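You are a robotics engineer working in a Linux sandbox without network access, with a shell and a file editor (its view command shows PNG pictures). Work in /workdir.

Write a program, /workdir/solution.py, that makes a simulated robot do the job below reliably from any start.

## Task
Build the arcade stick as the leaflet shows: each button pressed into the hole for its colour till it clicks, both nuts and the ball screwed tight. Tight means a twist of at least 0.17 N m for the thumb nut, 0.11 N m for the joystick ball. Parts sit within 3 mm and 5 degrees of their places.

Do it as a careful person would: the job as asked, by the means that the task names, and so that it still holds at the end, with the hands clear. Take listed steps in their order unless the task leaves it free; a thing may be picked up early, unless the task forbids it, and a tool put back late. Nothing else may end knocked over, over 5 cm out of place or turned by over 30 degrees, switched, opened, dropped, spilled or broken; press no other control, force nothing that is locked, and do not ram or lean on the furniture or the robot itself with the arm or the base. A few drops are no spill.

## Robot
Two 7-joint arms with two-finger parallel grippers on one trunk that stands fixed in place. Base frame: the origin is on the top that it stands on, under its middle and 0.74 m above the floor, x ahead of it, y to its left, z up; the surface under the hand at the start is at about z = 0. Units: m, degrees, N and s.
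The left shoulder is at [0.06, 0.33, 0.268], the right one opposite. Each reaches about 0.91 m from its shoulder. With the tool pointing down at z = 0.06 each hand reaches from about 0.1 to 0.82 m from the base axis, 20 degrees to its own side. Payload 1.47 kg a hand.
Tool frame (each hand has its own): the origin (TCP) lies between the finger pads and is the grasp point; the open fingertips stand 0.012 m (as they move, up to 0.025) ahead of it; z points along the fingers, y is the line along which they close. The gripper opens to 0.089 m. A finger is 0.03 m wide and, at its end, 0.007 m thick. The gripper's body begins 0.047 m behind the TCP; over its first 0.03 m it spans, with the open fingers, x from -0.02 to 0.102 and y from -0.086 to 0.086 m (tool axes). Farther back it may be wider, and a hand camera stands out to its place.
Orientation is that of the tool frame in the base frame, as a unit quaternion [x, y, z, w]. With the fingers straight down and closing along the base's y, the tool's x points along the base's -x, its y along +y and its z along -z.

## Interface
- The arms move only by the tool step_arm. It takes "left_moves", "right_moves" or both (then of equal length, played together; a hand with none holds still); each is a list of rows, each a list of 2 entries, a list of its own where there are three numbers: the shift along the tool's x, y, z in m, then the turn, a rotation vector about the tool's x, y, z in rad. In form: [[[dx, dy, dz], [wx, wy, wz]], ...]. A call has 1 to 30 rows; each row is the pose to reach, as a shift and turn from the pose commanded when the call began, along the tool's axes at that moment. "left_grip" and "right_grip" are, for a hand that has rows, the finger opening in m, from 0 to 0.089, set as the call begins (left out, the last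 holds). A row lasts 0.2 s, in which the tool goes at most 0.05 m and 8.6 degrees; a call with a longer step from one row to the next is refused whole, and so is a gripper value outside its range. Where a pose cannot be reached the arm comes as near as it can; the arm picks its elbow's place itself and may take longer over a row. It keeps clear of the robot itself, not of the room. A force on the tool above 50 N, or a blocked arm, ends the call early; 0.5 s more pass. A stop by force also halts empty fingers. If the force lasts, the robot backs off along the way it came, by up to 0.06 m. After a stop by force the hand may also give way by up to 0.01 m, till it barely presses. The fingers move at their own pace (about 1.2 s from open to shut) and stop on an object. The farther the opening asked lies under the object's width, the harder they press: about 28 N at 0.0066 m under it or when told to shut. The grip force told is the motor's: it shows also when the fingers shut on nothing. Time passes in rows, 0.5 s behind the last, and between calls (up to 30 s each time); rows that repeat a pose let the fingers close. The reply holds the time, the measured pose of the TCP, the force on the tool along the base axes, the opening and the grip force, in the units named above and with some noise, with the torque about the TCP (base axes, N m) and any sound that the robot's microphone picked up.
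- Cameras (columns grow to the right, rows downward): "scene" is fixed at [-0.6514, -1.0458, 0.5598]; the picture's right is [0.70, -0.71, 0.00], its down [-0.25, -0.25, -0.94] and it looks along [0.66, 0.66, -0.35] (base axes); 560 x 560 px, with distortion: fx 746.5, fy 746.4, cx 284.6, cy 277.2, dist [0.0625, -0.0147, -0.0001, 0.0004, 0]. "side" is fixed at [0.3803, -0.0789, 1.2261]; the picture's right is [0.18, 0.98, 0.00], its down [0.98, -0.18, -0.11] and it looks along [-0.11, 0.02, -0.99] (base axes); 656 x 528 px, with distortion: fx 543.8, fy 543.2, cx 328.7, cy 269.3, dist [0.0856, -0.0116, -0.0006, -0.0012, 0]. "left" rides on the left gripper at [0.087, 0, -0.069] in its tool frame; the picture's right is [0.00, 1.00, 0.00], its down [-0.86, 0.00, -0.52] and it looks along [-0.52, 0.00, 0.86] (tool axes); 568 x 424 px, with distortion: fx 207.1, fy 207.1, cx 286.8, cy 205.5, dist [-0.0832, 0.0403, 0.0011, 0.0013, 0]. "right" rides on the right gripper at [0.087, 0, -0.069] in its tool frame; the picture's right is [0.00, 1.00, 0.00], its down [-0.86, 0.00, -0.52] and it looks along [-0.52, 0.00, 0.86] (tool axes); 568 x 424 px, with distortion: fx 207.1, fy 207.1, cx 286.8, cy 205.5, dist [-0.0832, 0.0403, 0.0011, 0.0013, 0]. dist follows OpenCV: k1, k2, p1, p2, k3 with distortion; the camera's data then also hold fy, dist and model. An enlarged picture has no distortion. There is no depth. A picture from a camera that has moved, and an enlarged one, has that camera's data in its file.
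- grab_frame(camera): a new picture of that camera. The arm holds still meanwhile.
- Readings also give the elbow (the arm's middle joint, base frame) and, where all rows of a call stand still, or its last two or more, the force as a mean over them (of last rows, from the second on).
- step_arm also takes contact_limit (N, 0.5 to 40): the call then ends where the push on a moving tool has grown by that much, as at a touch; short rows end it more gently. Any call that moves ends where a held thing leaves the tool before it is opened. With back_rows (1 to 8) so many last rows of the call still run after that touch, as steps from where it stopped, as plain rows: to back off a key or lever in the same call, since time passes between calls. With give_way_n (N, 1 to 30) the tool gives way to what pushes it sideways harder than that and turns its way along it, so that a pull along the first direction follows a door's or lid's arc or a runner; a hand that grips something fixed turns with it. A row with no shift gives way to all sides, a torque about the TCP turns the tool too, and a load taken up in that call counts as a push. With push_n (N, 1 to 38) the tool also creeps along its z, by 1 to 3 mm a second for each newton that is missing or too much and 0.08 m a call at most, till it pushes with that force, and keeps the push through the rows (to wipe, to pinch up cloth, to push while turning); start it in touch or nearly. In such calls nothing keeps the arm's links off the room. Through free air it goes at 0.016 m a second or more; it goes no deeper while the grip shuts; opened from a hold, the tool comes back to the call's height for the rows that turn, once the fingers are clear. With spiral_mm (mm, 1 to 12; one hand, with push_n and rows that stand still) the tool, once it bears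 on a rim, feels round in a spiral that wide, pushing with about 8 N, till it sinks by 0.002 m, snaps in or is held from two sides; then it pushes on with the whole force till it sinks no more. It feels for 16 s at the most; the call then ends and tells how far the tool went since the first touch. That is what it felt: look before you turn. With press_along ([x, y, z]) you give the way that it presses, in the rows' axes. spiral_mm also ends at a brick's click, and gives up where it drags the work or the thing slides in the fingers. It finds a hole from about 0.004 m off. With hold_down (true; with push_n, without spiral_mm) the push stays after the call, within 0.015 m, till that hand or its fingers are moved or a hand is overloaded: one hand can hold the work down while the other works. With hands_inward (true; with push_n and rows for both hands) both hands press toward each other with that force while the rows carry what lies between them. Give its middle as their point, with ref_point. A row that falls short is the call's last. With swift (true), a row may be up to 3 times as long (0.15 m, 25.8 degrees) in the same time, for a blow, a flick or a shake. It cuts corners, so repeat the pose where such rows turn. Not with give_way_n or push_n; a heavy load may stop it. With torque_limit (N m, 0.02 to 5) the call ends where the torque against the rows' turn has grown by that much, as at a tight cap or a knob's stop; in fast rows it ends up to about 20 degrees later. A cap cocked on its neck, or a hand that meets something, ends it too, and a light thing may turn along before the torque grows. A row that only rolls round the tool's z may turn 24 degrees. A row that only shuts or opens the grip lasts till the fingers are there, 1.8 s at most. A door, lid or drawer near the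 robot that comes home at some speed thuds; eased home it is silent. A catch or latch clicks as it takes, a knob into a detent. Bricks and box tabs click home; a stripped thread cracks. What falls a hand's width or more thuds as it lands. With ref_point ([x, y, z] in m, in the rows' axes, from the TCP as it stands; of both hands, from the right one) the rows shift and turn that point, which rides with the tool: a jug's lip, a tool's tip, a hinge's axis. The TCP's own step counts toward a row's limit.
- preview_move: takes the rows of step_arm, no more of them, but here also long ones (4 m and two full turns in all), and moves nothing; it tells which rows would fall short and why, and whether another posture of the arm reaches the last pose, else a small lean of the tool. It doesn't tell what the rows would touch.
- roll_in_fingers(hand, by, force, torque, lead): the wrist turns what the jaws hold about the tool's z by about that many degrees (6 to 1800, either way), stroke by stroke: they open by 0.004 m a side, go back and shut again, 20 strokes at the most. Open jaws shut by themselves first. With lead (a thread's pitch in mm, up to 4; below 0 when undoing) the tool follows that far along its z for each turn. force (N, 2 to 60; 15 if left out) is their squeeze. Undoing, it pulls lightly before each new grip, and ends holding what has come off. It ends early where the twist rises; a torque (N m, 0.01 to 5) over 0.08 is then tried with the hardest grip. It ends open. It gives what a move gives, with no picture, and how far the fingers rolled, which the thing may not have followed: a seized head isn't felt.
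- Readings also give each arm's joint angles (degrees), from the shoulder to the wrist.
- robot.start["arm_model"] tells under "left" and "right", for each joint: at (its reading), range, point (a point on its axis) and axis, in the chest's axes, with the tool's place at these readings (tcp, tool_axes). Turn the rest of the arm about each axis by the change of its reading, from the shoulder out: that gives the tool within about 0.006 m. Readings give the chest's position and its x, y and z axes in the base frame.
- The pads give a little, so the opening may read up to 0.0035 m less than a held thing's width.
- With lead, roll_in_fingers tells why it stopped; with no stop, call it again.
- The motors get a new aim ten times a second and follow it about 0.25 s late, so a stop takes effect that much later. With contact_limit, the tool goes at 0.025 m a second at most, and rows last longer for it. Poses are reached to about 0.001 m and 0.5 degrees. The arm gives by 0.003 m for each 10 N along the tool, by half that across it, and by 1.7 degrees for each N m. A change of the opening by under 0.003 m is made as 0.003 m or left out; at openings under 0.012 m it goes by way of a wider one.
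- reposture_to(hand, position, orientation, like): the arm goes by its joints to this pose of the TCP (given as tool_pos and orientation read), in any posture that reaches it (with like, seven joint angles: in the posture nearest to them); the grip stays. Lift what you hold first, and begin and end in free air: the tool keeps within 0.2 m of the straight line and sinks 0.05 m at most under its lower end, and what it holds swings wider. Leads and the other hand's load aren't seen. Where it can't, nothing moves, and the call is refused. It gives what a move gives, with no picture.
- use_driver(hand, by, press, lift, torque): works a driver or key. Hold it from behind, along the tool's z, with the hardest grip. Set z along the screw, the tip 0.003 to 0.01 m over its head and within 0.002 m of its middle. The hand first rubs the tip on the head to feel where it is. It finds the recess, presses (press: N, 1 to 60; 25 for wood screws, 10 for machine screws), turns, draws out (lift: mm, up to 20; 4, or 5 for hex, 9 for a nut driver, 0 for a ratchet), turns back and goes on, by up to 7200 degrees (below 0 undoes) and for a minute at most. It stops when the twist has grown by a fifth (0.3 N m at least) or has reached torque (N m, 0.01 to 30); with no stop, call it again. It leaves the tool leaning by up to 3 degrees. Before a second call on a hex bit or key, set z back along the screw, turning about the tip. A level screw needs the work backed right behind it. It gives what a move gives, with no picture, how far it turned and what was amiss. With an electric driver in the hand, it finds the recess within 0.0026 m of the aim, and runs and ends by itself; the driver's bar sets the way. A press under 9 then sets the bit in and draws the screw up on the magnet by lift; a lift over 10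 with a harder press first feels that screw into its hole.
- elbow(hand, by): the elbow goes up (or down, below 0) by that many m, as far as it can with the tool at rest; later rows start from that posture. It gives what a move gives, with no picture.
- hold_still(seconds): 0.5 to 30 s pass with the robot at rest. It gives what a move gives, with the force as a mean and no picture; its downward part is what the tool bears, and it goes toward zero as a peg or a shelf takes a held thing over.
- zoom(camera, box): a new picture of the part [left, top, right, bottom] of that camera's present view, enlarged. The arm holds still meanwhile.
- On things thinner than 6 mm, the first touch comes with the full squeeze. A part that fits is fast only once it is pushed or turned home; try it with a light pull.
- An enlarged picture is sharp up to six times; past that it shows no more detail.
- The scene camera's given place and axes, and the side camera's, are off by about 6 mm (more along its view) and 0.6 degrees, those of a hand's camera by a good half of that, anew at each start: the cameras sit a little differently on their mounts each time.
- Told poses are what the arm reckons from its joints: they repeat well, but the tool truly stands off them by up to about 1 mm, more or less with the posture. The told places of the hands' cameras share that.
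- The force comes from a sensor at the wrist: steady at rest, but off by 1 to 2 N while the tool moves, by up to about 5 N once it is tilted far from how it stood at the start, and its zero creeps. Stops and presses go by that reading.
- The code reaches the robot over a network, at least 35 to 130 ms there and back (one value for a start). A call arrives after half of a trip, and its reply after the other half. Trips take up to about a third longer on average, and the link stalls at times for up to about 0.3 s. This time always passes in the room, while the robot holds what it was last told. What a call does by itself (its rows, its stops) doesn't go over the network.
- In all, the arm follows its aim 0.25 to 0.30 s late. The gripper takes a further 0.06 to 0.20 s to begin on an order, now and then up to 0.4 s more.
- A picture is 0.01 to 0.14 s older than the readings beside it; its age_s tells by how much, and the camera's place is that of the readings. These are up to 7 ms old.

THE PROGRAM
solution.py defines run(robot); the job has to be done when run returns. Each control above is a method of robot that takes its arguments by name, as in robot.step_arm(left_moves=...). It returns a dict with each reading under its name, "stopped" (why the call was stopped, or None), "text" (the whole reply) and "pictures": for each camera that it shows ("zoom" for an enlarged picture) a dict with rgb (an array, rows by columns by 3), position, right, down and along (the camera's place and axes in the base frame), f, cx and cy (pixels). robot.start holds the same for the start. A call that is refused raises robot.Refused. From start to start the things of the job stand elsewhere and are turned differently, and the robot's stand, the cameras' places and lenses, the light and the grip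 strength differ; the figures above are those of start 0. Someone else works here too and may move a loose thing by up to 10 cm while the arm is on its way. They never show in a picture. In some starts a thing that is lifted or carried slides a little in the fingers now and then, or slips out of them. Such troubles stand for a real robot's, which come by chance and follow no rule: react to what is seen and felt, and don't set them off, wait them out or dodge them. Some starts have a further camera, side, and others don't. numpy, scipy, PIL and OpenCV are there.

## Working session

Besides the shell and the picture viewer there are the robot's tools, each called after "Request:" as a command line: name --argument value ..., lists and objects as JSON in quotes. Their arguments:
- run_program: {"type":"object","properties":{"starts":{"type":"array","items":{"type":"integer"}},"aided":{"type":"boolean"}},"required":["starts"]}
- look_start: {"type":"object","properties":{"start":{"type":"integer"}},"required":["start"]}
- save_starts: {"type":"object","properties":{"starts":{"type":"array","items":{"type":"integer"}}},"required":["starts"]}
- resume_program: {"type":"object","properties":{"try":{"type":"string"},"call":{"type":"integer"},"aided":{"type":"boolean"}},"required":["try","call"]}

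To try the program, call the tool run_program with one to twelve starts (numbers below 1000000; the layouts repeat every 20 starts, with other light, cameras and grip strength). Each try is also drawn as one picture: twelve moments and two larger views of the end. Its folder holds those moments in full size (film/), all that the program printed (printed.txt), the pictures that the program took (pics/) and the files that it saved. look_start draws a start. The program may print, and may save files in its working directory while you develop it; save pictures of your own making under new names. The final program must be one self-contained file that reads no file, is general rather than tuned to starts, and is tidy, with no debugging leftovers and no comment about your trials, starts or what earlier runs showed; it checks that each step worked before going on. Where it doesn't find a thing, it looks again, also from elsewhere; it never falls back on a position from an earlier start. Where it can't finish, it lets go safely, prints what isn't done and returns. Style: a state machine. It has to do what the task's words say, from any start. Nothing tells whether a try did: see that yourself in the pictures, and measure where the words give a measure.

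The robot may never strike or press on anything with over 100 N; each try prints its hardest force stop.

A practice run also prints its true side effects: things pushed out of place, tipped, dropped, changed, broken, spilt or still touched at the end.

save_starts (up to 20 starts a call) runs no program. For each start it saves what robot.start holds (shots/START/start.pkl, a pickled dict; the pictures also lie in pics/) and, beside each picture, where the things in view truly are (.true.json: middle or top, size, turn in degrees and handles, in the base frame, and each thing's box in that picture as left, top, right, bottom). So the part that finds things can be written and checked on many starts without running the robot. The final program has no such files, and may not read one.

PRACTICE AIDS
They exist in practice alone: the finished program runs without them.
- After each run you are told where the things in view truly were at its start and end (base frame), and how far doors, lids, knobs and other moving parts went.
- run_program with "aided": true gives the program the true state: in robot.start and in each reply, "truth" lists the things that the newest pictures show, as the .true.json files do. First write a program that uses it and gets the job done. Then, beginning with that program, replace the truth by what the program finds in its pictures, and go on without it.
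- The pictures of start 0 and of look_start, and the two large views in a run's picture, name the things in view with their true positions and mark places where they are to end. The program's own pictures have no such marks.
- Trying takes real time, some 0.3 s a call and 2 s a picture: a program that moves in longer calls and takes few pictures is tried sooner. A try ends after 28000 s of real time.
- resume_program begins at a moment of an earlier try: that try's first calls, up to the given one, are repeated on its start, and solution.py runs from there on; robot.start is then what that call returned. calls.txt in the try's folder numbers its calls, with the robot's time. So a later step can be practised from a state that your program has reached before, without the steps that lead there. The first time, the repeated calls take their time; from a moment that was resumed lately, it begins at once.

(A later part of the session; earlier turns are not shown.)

View /workdir/my/a.png

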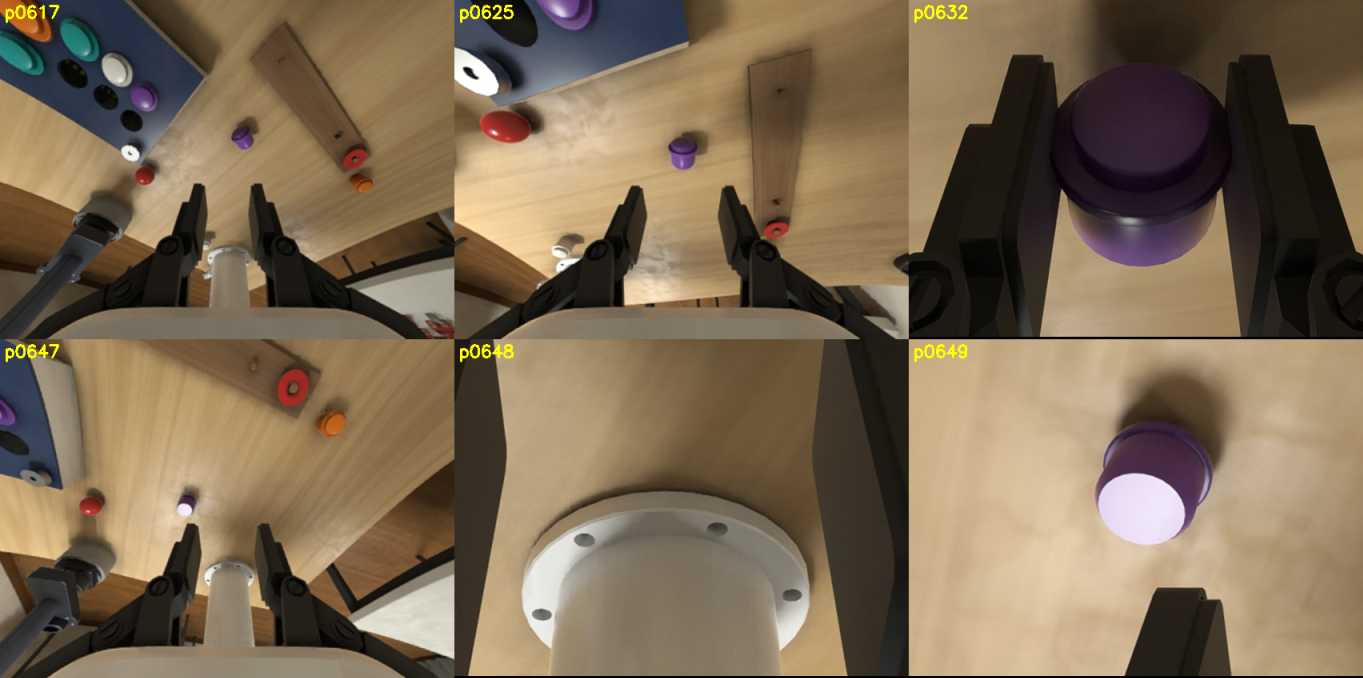

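```bash
cd /workdir && cat src/s4_see.py && sed -n 385,488p src/s1_geom.py
```

```text
# ---------------------------------------------------------------- finding things in pictures

class Grid:
    """Square cells on the table; rows run along y and columns along x."""

    def __init__(self, low, high, step):
        self.low, self.step = np.array(low[:2], float), step
        self.xy = np.stack(np.meshgrid(*(np.arange(a, b, step) for a, b in zip(low[:2], high[:2]))), axis=-1)

    def points(self, z=0.0):
        return np.dstack([self.xy, np.full(self.xy.shape[:2], z)])

    def place(self, column, row):
        return self.low + np.array([column, row]) * self.step

    def picture(self, view, z):
        """What the view shows of the level plane at height z, and which cells it sees."""
        points = self.points(z)
        return view.colours(view.project(points)), view.sees(points)

    def cells(self, points):
        """The column and row under each point."""
        return np.int32(np.clip(np.round((points[..., :2] - self.low) / self.step), 0, np.array(self.xy.shape[1::-1]) - 1))

    def read(self, image, points):
        cells = self.cells(points)
        return image[cells[..., 1], cells[..., 0]]

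    def paint(self, image, points, value, margin=0.0):
        """Sets the cells under the hull of the points, and a margin round it."""
        hull = cv2.convexHull(self.cells(points))
        cv2.fillConvexPoly(image, hull, float(value))
        cv2.polylines(image, [hull], True, float(value), 1 + int(2 * margin / self.step))

    def cheapest_way(self, cost, start, end):
        """The places along the way between two points that has the least sum of cost."""
        index = np.arange(cost.size).reshape(cost.shape)
        links = [(index[:, 1:], index[:, :-1], 1.0), (index[1:], index[:-1], 1.0),
                 (index[1:, 1:], index[:-1, :-1], 1.41), (index[1:, :-1], index[:-1, 1:], 1.41)]
        graph = sum(csr_matrix(((cost.flat[a] + cost.flat[b]).ravel() * length, (a.ravel(), b.ravel())), (cost.size,) * 2)
                    for a, b, length in links)
        onward = csgraph.dijkstra(graph, False, self.read(index, end), return_predecessors=True)[1]
        way = [self.read(index, start)]
        while onward[way[-1]] >= 0:
            way.append(onward[way[-1]])
        return self.xy.reshape(-1, 2)[way]


def disc(radius):
    return cv2.getStructuringElement(cv2.MORPH_ELLIPSE, (2 * int(radius) + 1,) * 2)


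def find_case(view, near=None):
    """The empty case, by the black rails and pocket on its floor."""
    centre, reach = (view.pose.p, 0.42) if near is None else (near.p, 0.17)
    grid = Grid(centre - reach, centre + reach, 2 * MM)
    rgb, seen = grid.picture(view, 11 * MM)
    lines = cv2.morphologyEx(np.log(rgb.mean(axis=-1) + 8), cv2.MORPH_BLACKHAT, disc(4))
    lines = cv2.GaussianBlur(np.minimum(lines, 0.6) * seen, (0, 0), 1.2)
    cells = Grid((-0.124, -0.124), (0.125, 0.125), grid.step).points()
    best = (-1.0, None)
    for yaw in np.arange(0, 360, 3) if near is None else near.yaw + np.arange(-3, 4, 1.5):
        local = cells @ about_z(yaw)
        black = POCKET.covers(local) & ~POCKET_INSIDE.covers(local) | RAILS[0].covers(local) | RAILS[1].covers(local)
        floor = np.float32(CASE_INSIDE.covers(local, -14 * MM))
        pattern = cv2.GaussianBlur(np.float32(black), (0, 0), 1.2)
        pattern = (pattern - np.average(pattern, weights=floor)) * floor
        energy = cv2.matchTemplate(lines ** 2, floor, cv2.TM_CCORR) + 5
        score = cv2.matchTemplate(lines, pattern / np.linalg.norm(pattern), cv2.TM_CCORR) / np.sqrt(energy)
        _, top, _, cell = cv2.minMaxLoc(score)
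        if top > best[0]:
            best = (top, flat(*grid.place(*cell) - cells[0, 0, :2], 0, yaw))
    fit = fit_model(case_model, best[1], [view], freedom((6, 6, 10), (0, 0, 4)))
    return fit.pose if fit.support > 0.75 and fit.count > 150 else None


def measure_mount(views, near):
    """The camera's offset on its mount and the case's pose, from views of the case from all sides."""
    seen = [(view, find_case(view, near)) for view in views]
    seen = [(view, pose) for view, pose in seen if pose is not None]
    if len(seen) < 4:
        raise Trouble("the case is not seen from enough sides")
    equations = np.concatenate([np.hstack([-view.told.R, np.eye(3)[:, :2]]) for view, _ in seen])
    x = np.linalg.lstsq(equations, np.concatenate([pose.p for _, pose in seen]), rcond=None)[0]
    fit = fit_model(case_model, flat(*x[3:], 0, seen[0][1].yaw), [view for view, _ in seen],
                    freedom((5, 5, 0), (0, 0, 3)), 2.5 * MM, mount=np.concatenate([x[:3], np.zeros(3)]))
    if fit.support < 0.7:
        raise Trouble("the views of the case don't agree")
    return fit.mount, fit.pose


def table_gains(views, case):
    """The gains that give the table round the case its standard colour."""
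    grid = Grid(case.p - [0.15, 0.35, 0], case.p + [0.25, 0.35, 0], 5 * MM)
    rgb = np.concatenate([rgb[seen] for rgb, seen in (grid.picture(view, 0.0) for view in views)])
    r, g, b = rgb.T
    wood = rgb[(r > g) & (g > b) & (b < 0.75 * r) & (r > 60)]
    shares = np.median(wood / wood.mean(axis=1, keepdims=True), axis=0)
    return TABLE_RGB / (shares * np.median(wood))


def patches(view, hue, z, radius=0.45):
    """The outlines, as rectangles (pose, length, width), of what has this hue in the plane at height z."""
    grid = Grid(view.pose.p - radius, view.pose.p + radius, 2 * MM)
    rgb, seen = grid.picture(view, z)
    mask = cv2.morphologyEx(np.uint8(hue_masks(rgb)[hue] & seen), cv2.MORPH_OPEN, disc(2))
    found = []
    for outline in cv2.findContours(mask, cv2.RETR_EXTERNAL, cv2.CHAIN_APPROX_SIMPLE)[0]:
        centre, (a, b), angle = cv2.minAreaRect(outline)
        found.append((flat(*grid.place(*centre), z, angle + 90 * (b > a)), max(a, b) * grid.step, min(a, b) * grid.step))
    return found


def best_fit(model, guesses, views, sigma, reach, blockers=()):
    fits = (fit_model(model, guess, views, sigma, reach, blockers) for guess in guesses)
    return max(fits, key=lambda fit: fit.count, default=Fit(Pose(), 0.0, 0))


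def either_way(pose):
    return [pose, pose @ flat(0, 0, 0, 180)]


def lying_freedom(kind, pose):
    """How far a part at rest may be from where it is thought to be."""
    spin = 0 if kind in SMALL_KINDS else 4
    if kind is BOARD or 2 < pose.tilt < 178:
        return freedom((5, 5, 5), (5, 5, spin))
    return freedom((5, 5, 3), (0, 0, spin))


def find_plate(kind, view, heights, askew):
    """The panel or the board, by its hue and size. It lies about level at one of these heights, or may lie askew."""
    size = 2 * kind.hull[0].half
    tips = [(0, 0)] + askew * [(0, 15), (0, -15), (15, 0), (-15, 0)]
    guesses = [guess @ Pose(R=rotation(np.radians([*tip, 0])))
               for z in heights for pose, *sides in patches(view, kind.hue, z * MM)
               if np.all(np.abs(sides / size - 1) < (0.25 if askew else 0.14))
               for guess in either_way(pose) for tip in tips]
    tilt = 8 * (askew or kind is BOARD)
    return best_fit(kind.model, guesses, [view], freedom((8, 8, 8), (tilt, tilt, 5)), (12 if askew else 8) * MM)


def woodiness(rgb):
    """Above zero for wood and below it for paper, metal and plastic; glare cools both."""
    return chroma(rgb)[..., 0] - 0.2 + 0.00065 * rgb.mean(axis=-1)


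def wood_mask(rgb):
    rough = cv2.morphologyEx(np.log(rgb.mean(axis=-1) + 8), cv2.MORPH_GRADIENT, disc(2)) > 0.3
    rgb = cv2.GaussianBlur(rgb, (0, 0), 0.8)
    return (woodiness(rgb) > 0.01) & np.all(np.abs(chroma(rgb)) < [0.36, 0.04], axis=-1) & ~rough


def blob_masks(rgb, on_table):
    """What may be a part of each hue; grey stands for white, metal and black."""
    masks = hue_masks(rgb)
    plain = masks["grey"] | masks["wood"]
    warmth, greenness = np.moveaxis(chroma(rgb), -1, 0)
    masks["red"] |= (warmth > 0.1) & (greenness < -0.05) & ~masks["orange"]
    masks["wood"] = plain & (woodiness(rgb) > 0) & ~masks["red"]
    masks["grey"] = plain & ~masks["wood"] & ~masks["red"]
    if not on_table:
        level = np.log(rgb.mean(axis=-1) + 8)
        masks["grey"] &= cv2.morphologyEx(level, cv2.MORPH_TOPHAT, disc(12)) > 0.25
    return masks


def blobs(view, grid, level, bodies):
    """Patches of one hue on the table or on the panel, other than these bodies, as (hue, place, area in square mm)."""
    z = level + (3 if level else 15) * MM
    rgb, seen = grid.picture(view, z)
    grown = [(pose, [solid.grown(2 * MM) for solid in solids]) for pose, solids in bodies]
    free = seen & ~behind(grid.points(z), view.pose.p, grown)
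    masks = blob_masks(rgb, on_table=level == 0)
    for hue in ("orange", "teal", "purple", "red", "grey"):
        count, labels, stats, centres = cv2.connectedComponentsWithStats(
            cv2.morphologyEx(np.uint8(masks[hue] & free), cv2.MORPH_OPEN, disc(2)))
        for k in range(1, count):
            area = stats[k, cv2.CC_STAT_AREA] * 4
            if not {"red": 100, "grey": 250}.get(hue, 400) < area < (6000 if hue == "grey" else 3000):
                continue
            blob = np.uint8(labels == k)
            ring = cv2.dilate(blob, disc(6)) > cv2.dilate(blob, disc(2))
            if seen[ring].mean() > 0.9 and (level > 0 or (masks["wood"] | ~free)[ring].mean() > 0.4):
                yield hue, np.append(grid.place(*centres[k]), z), area


def attitudes(kind):
    """Groups of (yaw, tilt) in which a part may rest, the likeliest first, each with a weight."""
    if kind is JOYSTICK:
        return [(1.0, [(yaw, 0) for yaw in range(0, 90, 15)])]
    if kind is BALL:
        return [(1.0, [(0, 0)])]
    two_ended = kind not in (SHAFT_SLEEVE, DUST_WASHER)
    return [(1.0, [(0, 0)] + two_ended * [(0, 180)]),
            (0.9, [(yaw, kind.lying) for yaw in range(0, 360 if two_ended else 180, 20)]),
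            (0.8, [(yaw, tilt) for yaw in range(0, 360, 30) for tilt in (25, 55) + two_ended * (125, 155)])]


def rest_freedom(kind, tilt):
    if tilt == kind.lying:
        return freedom((2, 6, 6), (15, 2, 0))
    askew = 15 * (tilt % 180 > 0)
    return freedom((6, 6, 5 if askew else 2), (askew, askew, 10 * (kind is JOYSTICK)))


def identify(view, place, levels, lost, blockers=()):
    """The part that an enlarged view shows at that place, or None.

    levels holds the kinds that it may be, with the heights that they may rest on. Only the lost kind may have toppled."""
    best, best_score = None, 0.45 if lost in levels and lost.hue != "grey" else 0.6
    for group, kind in itertools.product(range(3), levels):
        for weight, ways in attitudes(kind)[group:group + 1] if group == 0 or kind is lost else []:
            for (yaw, tilt), level in itertools.product(ways, levels[kind]):
                if weight <= best_score:
                    break
                guess = kind.resting(UP * level * MM, yaw, tilt)
                shown = guess(kind.middle)[2] + (4 * MM if kind in (THUMB_NUT, JOYSTICK) else 0)
                guess = guess.shifted(view.on_plane(view.project(place), shown) * [1, 1, 0])
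                fit = fit_model(kind.model, guess, [view], rest_freedom(kind, tilt), 7 * MM, blockers)
                if fit.count > 20 and fit.support * weight > best_score:
                    best, best_score = Part(kind, fit.pose), fit.support * weight
    return best


def likeliest(model, guesses, view):
    """Slides each guess about, to where its outline matches the view best; gives the best of them."""
    shifts = Grid((-0.06, -0.06), (0.061, 0.061), 4 * MM).points().reshape(-1, 3)
    ranked = []
    for guess in guesses:
        slides, drops = view.project(guess.p + shifts) - view.project(guess.p), []
        for edges in model(guess.inverse()(view.pose.p)):
            pixels, _, normals, scale = (column[edges.valid] for column in crossings(view, guess, edges))
            if len(pixels):
                across = pixels[:, None] + (normals * scale[:, None])[:, None] * np.array([[-4], [4]]) * MM
                level = edges.contrast(view.colours(across + slides[:, None, None]))
                drop = level[:, :, 0] - level[:, :, 1]
                drops.append(np.linalg.norm(drop, axis=-1) if drop.ndim == 3 else drop)
        scores = np.clip(np.hstack(drops), 0, 8).mean(axis=1)
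        ranked.append((scores.max(), guess.shifted(shifts[scores.argmax()])))
    return [guess for _, guess in sorted(ranked, key=lambda entry: -entry[0])[:12]]


def find_fallen(kind, views, near, blockers):
    """The best fit of a large part that has fallen near that place and may lie in any attitude."""
    place = np.append(near[:2], FLOOR_Z * MM)
    guesses = [kind.resting(place, yaw, tilt) for tilt in range(0, 91, 15) for yaw in range(0, 360 if tilt else 90, 15)]
    guesses = [guess for view in views for guess in likeliest(kind.model, guesses, view)]
    return best_fit(kind.model, guesses, views, freedom((8, 8, 8), (12, 12, 12)), 8 * MM, blockers)


def ball_attitude(view, pose):
    """The ball's pose as its bore tells it, or None if the bore doesn't show."""
    centre = pose(BALL_CENTRE)
    directions = unit(np.random.default_rng(0).normal(size=(6000, 3)))
    directions = directions[directions @ unit(view.pose.p - centre) > 0.3]
    points = centre + directions * BALL_CENTRE[2]
    red = view.colours(view.project(points))[:, 0]
    bore = view.sees(points) & (red < 0.45 * np.median(red))
    axis = -unit(directions[bore].sum(axis=0))
    if bore.sum() < 20 or np.mean(directions[bore] @ -axis > np.cos(0.3)) < 0.8:
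        return None
    R = tipped(heading(axis), np.degrees(np.arccos(axis[2])))
    return Pose(centre - R @ BALL_CENTRE, R)


def leaflet_plans(view):
    """The corners of each dark patch with teal in it that may be the leaflet's plan of the panel."""
    level = view.rgb.mean(axis=-1)
    dark_print = (level < 0.5 * cv2.morphologyEx(level, cv2.MORPH_CLOSE, np.ones((71, 71)))) & (woodiness(view.rgb) < 0)
    teal = hue_masks(view.rgb)["teal"]
    mask = cv2.morphologyEx(np.uint8(dark_print | teal), cv2.MORPH_OPEN, disc(1))
    for outline in cv2.findContours(mask, cv2.RETR_EXTERNAL, cv2.CHAIN_APPROX_SIMPLE)[0]:
        x, y, width, height = cv2.boundingRect(outline)
        corners = view.on_plane(cv2.boxPoints(cv2.minAreaRect(outline)), 50 * MM)
        if (cv2.contourArea(outline) > 1000 and teal[y:y + height, x:x + width].sum() > 10
                and gap(corners[0], corners[2]) < 0.25 and view.sees(corners).all()):
            yield corners


def read_plan(view):
    """The hues of the buttons, in the order of BUTTONS_AT, from an enlarged view of the plan; or None."""
    level = np.uint8(np.clip(cv2.GaussianBlur(view.rgb, (0, 0), 1.5).mean(axis=-1), 0, 255))
    mask = cv2.morphologyEx(cv2.threshold(level, 0, 1, cv2.THRESH_BINARY_INV | cv2.THRESH_OTSU)[1], cv2.MORPH_OPEN, disc(5))
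    plate = np.float32([[-140, 80], [140, 80], [140, -80], [-140, -80]])
    ring = Cylinder(0, 0, 12, 0, 0, 12).rim()[0]
    spots = np.float32([ring + at for at in [SHAFT_AT, START_AT] + BUTTONS_AT])
    for outline in cv2.findContours(mask, cv2.RETR_EXTERNAL, cv2.CHAIN_APPROX_SIMPLE)[0]:
        hull = cv2.convexHull(outline)
        quad = np.float32(cv2.approxPolyDP(hull, 0.04 * cv2.arcLength(hull, True), True)[:, 0])
        for turn in range(4) if len(quad) == 4 else []:
            pixels = cv2.perspectiveTransform(spots, cv2.getPerspectiveTransform(plate, np.roll(quad, turn, axis=0)))
            masks = hue_masks(view.colours(pixels))
            hues = [next((hue for hue in masks if masks[hue][k].mean() > 0.8), None) for k in range(len(spots))]
            if hues[:2] == ["red", "red"] and all(hues.count(hue) == 2 for hue in BUTTONS):
                return hues[2:]
    return None
        now = self.view.pixels(camera_from_model(self.points))
        return np.sum((now - self.pixels) * self.normals, axis=1)


def crossings(view, pose, edges):
    """For each outline point: its pixel, the directions along and out of the outline there, and the pixels in a metre."""
    points = pose(edges.points)
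    pixels = view.project(points)
    along = unit(view.project(points + edges.tangents @ pose.R.T * 1e-4) - pixels)
    normals = along[:, ::-1] * [1, -1]
    out = np.sum((view.project(points + edges.outward @ pose.R.T * 1e-4) - pixels) * normals, axis=1)
    return pixels, along, normals * np.where(out < 0, -1, 1)[:, None], view.focal[0] / view.pose.inverse()(points)[:, 2]


def match_edges(view, pose, groups, reach, blockers=()):
    """Looks across each outline point, up to reach metres either way, for the edge in the picture."""
    parts, first = [], 0
    for edges in groups:
        points = pose(edges.points)
        keep = view.sees(points) & ~behind(points, view.pose.p, blockers) & edges.valid
        index = np.flatnonzero(keep)
        first += len(points)
        if not len(index):
            continue
        pixels, along, normals, scale = (column[index] for column in crossings(view, pose, edges))
        half = int(np.clip(reach * np.median(scale), 2, 80))
        steps = np.arange(-half - 4, half + 5.0)
        line = pixels[:, None] + steps[None, :, None] * normals[:, None]
        profile = sum(view.colours(line + along[:, None] * shift) for shift in (-2, -1, 0, 1, 2)) / 5
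        level = edges.contrast(profile)
        drop = (level[:, 2:-6] + level[:, 3:-5] - level[:, 5:-3] - level[:, 6:-2]) / 2
        if drop.ndim == 3:
            drop = np.linalg.norm(drop, axis=-1)
        best = np.argmax(drop * np.exp(-0.5 * (steps[4:-4] / (half + 1)) ** 2), axis=1)
        rows = np.arange(len(best))[:, None]
        around = profile[rows, best[:, None] + np.arange(1, 8)]
        change = around[:, :2].mean(axis=1) - around[:, -2:].mean(axis=1)
        slope = np.maximum(np.einsum("nkc,nc->nk", around[:, :-1] - around[:, 1:], change), 0)
        slope = np.maximum(slope - 0.25 * slope.max(axis=1, keepdims=True), 0) + 1e-6
        offset = steps[4:-4][best] + slope @ np.arange(-2.5, 3) / slope.sum(axis=1)
        found = drop[rows[:, 0], best] > 1.0
        parts.append((edges.points[index], pixels + offset[:, None] * normals, normals, scale, found,
                      index + first - len(edges.points)))
    if not parts:
        return Match(view, np.zeros((0, 3)), np.zeros((0, 2)), np.zeros((0, 2)), np.zeros(0), np.zeros(0, bool),
                     np.zeros(0, int))
    return Match(view, *(np.concatenate(column) for column in zip(*parts)))


def solve(errors, start, sigma, noise):
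    """Robust Gauss-Newton for the parameters whose sigma, the prior's width round zero, is not 0."""
    x, free = np.array(start, float), np.flatnonzero(sigma)
    for _ in range(4):
        e = errors(x)
        jacobian = np.column_stack([(errors(x + np.eye(len(x))[i] * 1e-5) - e) / 1e-5 for i in free])
        weight = 1 / (1 + (e / noise) ** 2) ** 1.5 / noise ** 2
        prior = 1 / sigma[free] ** 2
        normal = jacobian.T @ (jacobian * weight[:, None]) + np.diag(prior)
        x[free] -= np.linalg.solve(normal, jacobian.T @ (weight * e) + prior * x[free])
    return x


def freedom(shift=(10, 10, 0), turn=(0, 0, 10)):
    """How far a pose may be off along and about its own axes, in mm and degrees."""
    return np.concatenate([np.array(shift) * MM, np.radians(turn)])


@dataclass
class Fit:
    pose: Pose
    support: float
    count: int
    mount: np.ndarray = None


def fit_model(model, guess, views, sigma, reach=4 * MM, blockers=(), mount=None):
    """Moves the model till its outline lies on the edges in the views; support is the share that does.

    Given a first guess of mount, the offset of the camera on its mount, that is fitted too."""
    calibrate = mount is not None
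    sigma = np.concatenate([sigma, freedom((6, 6, 6), (0.7, 0.7, 0.7)) * calibrate])
    x = np.concatenate([np.zeros(6), mount if calibrate else np.zeros(6)])
    reaches = [reach * 0.6 ** k for k in range(12) if reach * 0.6 ** k > 0.7 * MM] + [0.7 * MM] * 2

    def cameras(x):
        return [view.told.nudged(x[6:]) if calibrate else view.pose for view in views]

    def errors(x, found_only=True):
        pose = guess.nudged(x[:6])
        each = [m.errors(camera.inverse() @ pose) for m, camera in zip(matches, cameras(x))]
        return np.concatenate([e[m.found] if found_only else np.where(m.found, e, np.inf) for e, m in zip(each, matches)])

    for reach in reaches:
        pose = guess.nudged(x[:6])
        for view, camera in zip(views, cameras(x)):
            view.pose = camera
        matches = [match_edges(view, pose, model(pose.inverse()(view.pose.p)), reach, blockers) for view in views]
        if sum(m.found.sum() for m in matches) < 8:
            return Fit(guess, 0.0, 0)
        scale = np.concatenate([m.scale[m.found] for m in matches])
        x = solve(errors, x, sigma, np.maximum(0.4 * reach * scale, 0.7))
    scale = np.concatenate([m.scale for m in matches])
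    close = np.abs(errors(x, False)) < np.maximum(0.35 * MM * scale, 1.0)
    return Fit(guess.nudged(x[:6]), float(close.mean()), int(close.sum()), x[6:])
```

```bash
cd /workdir && cat t19.py t18.py t16.py; grep -n "POCKET\|JOYSTICK\|def joystick_model" src/s2_models.py; sed -n '/^def joystick_model/,/^def /p' src/s2_models.py; sed -n '/^class Kind/,$p' src/s2_models.py
```

```text
exec(open('off.py').read())
import sys
ims=[]
for run in sys.argv[1:]:
    L=open(f'runs/{run}/log.txt').read().split('\n'); kind=None; st=None; n=0
    for l in L:
        m=re.match(r'#(\d+) ',l)
        if m: n=int(m[1])
        if l.startswith('== '): st=l.split()[1]
        if l.startswith('== ALIGN'): a=int(re.search(r'#(\d+)',l)[1])
        if 'fit measure_grip joystick' in l and st=='ALIGN': break
    job=job_at(run,a); v=cview(run,n); tool=v.tool
    nominal=tool@job.move.grasp.tool.inverse(); blockers=job.scene.assembly()
    free=fit_model(joystick_model,tool@job.grip.inverse(),[v],freedom((4,4,4),(3,3,3)),5*MM,blockers)
    lock=fit_model(joystick_model,nominal,[v],freedom((4,.7,3),(0,0,0)),5*MM,blockers)
    tight=fit_model(joystick_model,nominal,[v],freedom((3,.5,.5),(0,0,0)),5*MM,blockers)
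    print(run[-3:],*[f'| {mm((nominal.inverse()@f.pose).p).round(1)} {np.degrees(rotation_vector((nominal.inverse()@f.pose).R)).round(1)} {f.count}' for f in (free,lock,tight)])
    ims.append(dfit(v,JOYSTICK,tight.pose,1.5e-3,blockers))
cv2.imwrite('my/a.png',np.hstack(ims[:3]))
for dz in (0,6,12):
    g=tool@Pose([0,0,dz*MM])@job.move.grasp.tool.inverse()
    for fr in (freedom((4,.7,3),(0,0,0)),freedom((4,.7,3),(0,8,0))):
        f=fit_model(joystick_model,g,[v],fr,5*MM,blockers); print(dz,mm((nominal.inverse()@f.pose).p).round(1),np.degrees(rotation_vector((nominal.inverse()@f.pose).R)).round(1),f.count,round(f.support,2))
import re,glob,numpy as np,collections
S=collections.defaultdict(list)
for f in sorted(glob.glob('runs/0[3-6]*/log.txt')):
    run=f.split('/')[1]
    if run[:3] not in('039','049','057','063'): continue
    L=open(f).read().split('\n'); kind=None; out=[]; st=None
    for i,l in enumerate(L):
        if l.startswith('== '): st=l.split()[1]
        if l.startswith('== APPROACH'):
            m=re.search(r'#\d+ (.*) (left|right) cost',l); kind=m[1] if m else kind
        m=re.search(r'fit measure_case (\w+) .* sup ([\d.]+) n (\d+)',l)
        if m and len(l)<200 and run[-3:]!='175': S[(m[1],st,kind if kind in('board','joystick','panel') else 'small')].append(float(m[2]))
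        if kind=='joystick':
            if 'fit measure_grip' in l and st=='ALIGN': out.append('g'+' '.join(re.search(r'yaw (\S+) tilt (\S+)',l).groups())+' s'+re.search(r'sup (\S+)',l)[1])
            if st=='INSERT' and l.startswith('#') and ('lim=5' in l or 'spiral' in l):
                m=re.search(r' p (\S+) .* F (\S+)',l); out.append(('SP' if 'spiral' in l else 'fe')+' '+m[1]+' F'+m[2])
            if l.startswith('== CHECK'): out.append(l[l.index('foot'):])
            if 'fit check' in l: out.append('sup'+re.search(r'sup (\S+)',l)[1])
    print(run[-3:],' | '.join(out)[:260])
for k,v in S.items(): print(k,len(v),np.percentile(v,[0,5,25,50]).round(2))
exec(open('off.py').read())
import sys
for a in sys.argv[1:]:
    run,n=a.split(':'); job=job_at(run,int(n))
    P=job.planner; sc=job.scene
    part=job.candidates()[0]; seat=sc.case@job.step.pose
    m=P.plan(part,seat); print(a,part.kind.name,m.arm.name,m.seats,m.grasp.stance.angles[4],round(m.cost,1),show(m.start),'->',show(m.goal))
75:POCKET = box(*SHAFT_AT, 61.4, 61.4, FLOOR_Z, 17, 10)
76:POCKET_INSIDE = box(*SHAFT_AT, 55, 55, FLOOR_Z, 17, 10)
89:    black = [POCKET.outline(eye), POCKET_INSIDE.outline(eye, True)] + [rail.outline(eye) for rail in RAILS]
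122:def joystick_model(eye):
238:JOYSTICK = Kind("joystick", "grey", joystick_model, [BODY] + SHAFT, 54, 20, 54, 22, symmetry=90)
247:KIT = {kind: 2 if kind is THUMB_NUT or kind in BUTTONS.values() else 1 for kind in [BOARD, JOYSTICK, PANEL] + SMALL_KINDS}
248:LAID_IN = (BOARD, JOYSTICK, PANEL, SHAFT_SLEEVE, DUST_WASHER)
273:    return ([seat(BOARD, (40, 0), RAIL_Z), seat(JOYSTICK, SHAFT_AT, FLOOR_Z), seat(PANEL, (0, 0), PANEL_Z)]
def joystick_model(eye):
    """A black box with a thin metal top."""
    if eye[2] < BODY.z1 + 10 * MM:
        shaft = SHAFT[0].flanks(eye)
        return ([edges.shown_by(darkest) for edges in BODY.ends(eye) + [BODY.flanks(eye)]]
                + [shaft.where(~hidden(shaft.points, eye, [BODY])).shown_by(any_change)])
    top = BODY.ring(BODY.z1)
    front = np.sum(top.outward * (eye - top.points), axis=1) > 0
    return [top.where(~front & ~hidden(top.points, eye, SHAFT)).shown_by(any_change),
            BODY.ring(BODY.z1 - 1.5 * MM).where(front).shown_by(bright),
            BODY.ring(BODY.z0).where(front).shown_by(darkest), BODY.flanks(eye).shown_by(darkest),
            SHAFT[0].flanks(eye).shown_by(any_change)]


def face_ring(solid, eye, hole=False):
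class Kind:
    """A kind of part. Its frame lies in its foot; lengths without a unit are in mm."""
    name: str
    hue: str
    model: object
    hull: list  # the main solid first
    width: float = 0  # between the fingers, in the grip that seats it
    tips: float = 0  # height of the fingertips over its foot, in that grip
    girth: float = 0  # between the fingers, in a leaning grip
    waist: float = 0  # height at which that grip takes it
    symmetry: int = 15  # a turn that leaves it the same
    rests: tuple = (0,)  # heights that it is commonly found at
    lying: float = 90  # its tilt when it lies on its side

    def __post_init__(self):
        self.skin = np.concatenate([solid.skin() for solid in self.hull])
        self.middle = UP * (self.hull[0].z0 + self.hull[0].z1) / 2
        self.radius = gap(self.skin, self.middle).max()

    def resting(self, place, yaw=0.0, tilt=0.0):
        """Its pose when it rests on place."""
        R = tipped(yaw, tilt)
        return Pose(place - np.append((R @ self.middle)[:2], (self.skin @ R[2]).min()), R)

    def same_poses(self, pose):
        """The poses that can't be told from this one."""
        if self in SMALL_KINDS and 2 < pose.tilt < 178:
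            pose = Pose(pose.p, tipped(heading(pose.R[:, 2]), pose.tilt))
        return [pose @ flat(0, 0, 0, yaw) for yaw in range(0, 360, self.symmetry)]


def button_kind(name, hue, size):
    return Kind(name, hue, button_model(size, hue), button_solids(size), size - 6, 25, size + 3, 22.7, lying=84)


BOARD = Kind("board", "green", board_model, [CARD, BLOCK], 16, 4, 16, 9, symmetry=360)
JOYSTICK = Kind("joystick", "grey", joystick_model, [BODY] + SHAFT, 54, 20, 54, 22, symmetry=90)
PANEL = Kind("panel", "navy", panel_model, [PLATE], symmetry=360)
THUMB_NUT = Kind("thumb nut", "grey", nut_model, [NUT, NUT_COLLAR], 24.5, 4.5, 24.5, 8.5, rests=(0, 8))
START = button_kind("start button", "red", 24)
BUTTONS = {hue: button_kind(f"{hue} button".replace("grey", "white"), hue, 30) for hue in ("orange", "teal", "purple", "grey")}
SHAFT_SLEEVE = Kind("sleeve", "red", round_model([SLEEVE], tinted("red"), SLEEVE_BORE), [SLEEVE], 14, 15, 14, 23, rests=(0, 8))
DUST_WASHER = Kind("washer", "red", round_model([WASHER], reddish, WASHER_BORE), [WASHER], 38, -1, 38, 1.5, rests=(0, PEG_Z))
BALL = Kind("ball", "red", ball_model, BALL_HULL, 34, 8, 34, 16)
SMALL_KINDS = [THUMB_NUT, START, *BUTTONS.values(), SHAFT_SLEEVE, DUST_WASHER, BALL]
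KIT = {kind: 2 if kind is THUMB_NUT or kind in BUTTONS.values() else 1 for kind in [BOARD, JOYSTICK, PANEL] + SMALL_KINDS}
LAID_IN = (BOARD, JOYSTICK, PANEL, SHAFT_SLEEVE, DUST_WASHER)
TIGHT = {THUMB_NUT: 0.25, BALL: 0.17}  # N m, half as much again as the least that is tight


@dataclass(eq=False)
class Part:
    kind: Kind
    pose: Pose

    @property
    def body(self):
        return self.pose, self.kind.hull

    @property
    def skin(self):
        return self.pose(self.kind.skin)


def seat(kind, at, z):
    """A part in its place, in the case's frame."""
    return Part(kind, Pose(np.array([*at, z]) * MM))


def leaflet_steps(hues):
    """All parts in their seats, in the leaflet's order."""
    return ([seat(BOARD, (40, 0), RAIL_Z), seat(JOYSTICK, SHAFT_AT, FLOOR_Z), seat(PANEL, (0, 0), PANEL_Z)]
            + [seat(THUMB_NUT, at, PANEL_Z) for at in STUDS_AT]
            + [seat(START, START_AT, PANEL_Z - 21)]
            + [seat(BUTTONS[hue], at, PANEL_Z - 21) for hue, at in zip(hues, BUTTONS_AT)]
            + [seat(SHAFT_SLEEVE, SHAFT_AT, 44.5), seat(DUST_WASHER, SHAFT_AT, PANEL_Z), seat(BALL, SHAFT_AT, 78)])
```

```bash
cd /workdir && python3 t18.py 2>&1 | cut -c1-250
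```

```text
103 g-89.8 0.2 s0.76 | fe 241.2,283.3,50.5 F-0,-0,0 | foot [0.1 0.1 0.1] | sup0.90
105 g-90.7 0.1 s0.78 | fe 241.2,-16.0,49.2 F-0,-0,-0 | foot [-0.1  0.1  0.1] | sup0.84
108 g89.8 0.1 s0.89 | fe 291.5,235.1,50.8 F-0,-0,1 | foot [-0.3 -0.4  0.4] | sup0.77
110 g-90.7 0.4 s0.81 | fe 241.4,285.4,50.4 F0,0,0 | foot [-0.7  0.2  0.1] | sup0.83
t91 g-90.1 0.2 s0.81 | fe 241.0,-115.2,50.7 F0,-1,0 | foot [-0.4  0.2  0.2] | sup0.90
t97 g89.5 0.3 s0.78 | fe 291.3,234.6,50.3 F0,0,-0 | foot [-0.2  0.1  0.8] | sup0.74
121 g90.2 1.3 s0.89 | fe 240.8,286.3,50.3 F-0,-0,0 | foot [0.3 0.1 1.6] | sup0.77
125 g90.4 1.1 s0.74 | fe 240.9,-14.2,50.9 F0,0,0 | foot [0.1 0.1 1.6] | sup0.76
126 g89.8 0.5 s0.72 | fe 240.2,285.9,54.4 F0,-0,1 | foot [-0.5  0.6  1. ] | sup0.78
129 g-89.8 0.2 s0.72 | fe 291.5,-165.7,50.6 F-0,0,0 | foot [0.  0.3 0.1] | sup0.89
131 g-89.7 0.1 s0.78 | fe 260.1,-117.6,50.3 F-0,-1,1 | foot [-0.   0.   0.2] | sup0.90
134 g-90.3 0.4 s0.76 | fe 291.3,334.6,51.1 F1,0,-1 | foot [-0.1 -0.3  0.6] | sup0.87
160 g90.5 1.4 s0.77 | fe 290.7,37.0,51.1 F1,0,-1 | foot [-0.1 -0.   1.9] | sup0.71
162 g-90.6 0.1 s0.77 | fe 291.6,333.6,50.2 F-0,0,-0 | foot [0.3 0.2 0.2] | sup0.80
163 g90.6 2.5 s0.77 | fe 240.5,286.3,51.4 F0,-0,0 | foot [0.8 0.7 2.4] | sup0.71
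164 g-89.8 0.4 s0.73 | fe 291.3,335.1,50.1 F-0,-0,0 | foot [ 0.2  0.4 -0. ] | sup0.83
167 g88.9 1.8 s0.68 | fe 291.7,135.7,58.7 F-0,0,-1 | SP 287.8,136.4,50.0 F2,-2,3 | foot [1.6 3.  0.7] | sup0.80 | sup0.91
168 g89.7 1.3 s0.74 | fe 291.8,235.0,51.2 F1,-0,-1 | foot [ 0.1 -0.3  1.1] | sup0.76
170 g91.3 2.5 s0.70 | fe 240.0,287.8,52.4 F-0,0,-1 | SP 241.9,284.8,50.3 F-1,-6,5 | foot [-1.3 -0.   1.8] | sup0.71
172 g89.7 0.2 s0.82 | fe 290.6,185.3,50.0 F0,-0,1 | foot [-0.4  0.   0.2] | sup0.79
173 g89.4 1.5 s0.64 | fe 291.4,235.9,51.4 F-0,0,0 | foot [-0.1 -0.5  2.4] | sup0.77
175 g-90.4 0.4 s0.71 | fe 291.6,334.7,58.8 F-0,0,-1 | SP 284.4,337.5,50.9 F-7,8,13 | foot [-2.9 -6.7  0.2] | sup0.31
176 g90.6 1.3 s0.84 | fe 290.7,236.8,58.5 F0,0,-1 | SP 286.1,242.9,49.8 F2,6,7 | g89.4 1.0 s0.85 | g90.4 0.7 s0.77 | fe 284.6,243.2,50.0 F-0,0,0 | foot [0.2 0.1 0.9] | sup0.74
177 g89.0 5.0 s0.52 | fe 291.4,238.7,67.1 F0,-4,-1 | SP 286.6,232.6,64.7 F0,3,8 | g90.4 5.3 s0.88 | fe 286.4,233.2,71.7 F1,0,-1 | SP 282.4,231.9,64.1 F-0,-0,0 | foot [-0.6  4.5  0.9] | sup0.83 | sup0.79
178 g90.2 1.1 s0.77 | fe 290.9,236.1,59.8 F0,0,-1 | SP 285.0,237.3,50.8 F3,9,8 | foot [1.6 6.9 0.8] | sup0.34
179 g90.5 0.2 s0.90 | fe 290.8,236.5,54.1 F0,-0,-0 | foot [-0.1 -0.5  0.7] | sup0.71
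('case', 'ALIGN', 'board') 25 [0.81 0.81 0.89 0.94]
('case', 'ALIGN', 'joystick') 28 [0.75 0.77 0.85 0.88]
('case', 'APPROACH', 'panel') 28 [0.57 0.67 0.85 0.9 ]
('panel', 'ALIGN', 'small') 348 [0.6  0.73 0.81 0.85]
('panel', 'CHECK', 'small') 9 [0.66 0.67 0.69 0.73]
('case', 'MAKE_ROOM', 'small') 2 [0.88 0.88 0.88 0.89]
('case', 'CHECK', 'joystick') 2 [0.7  0.7  0.72 0.73]
```

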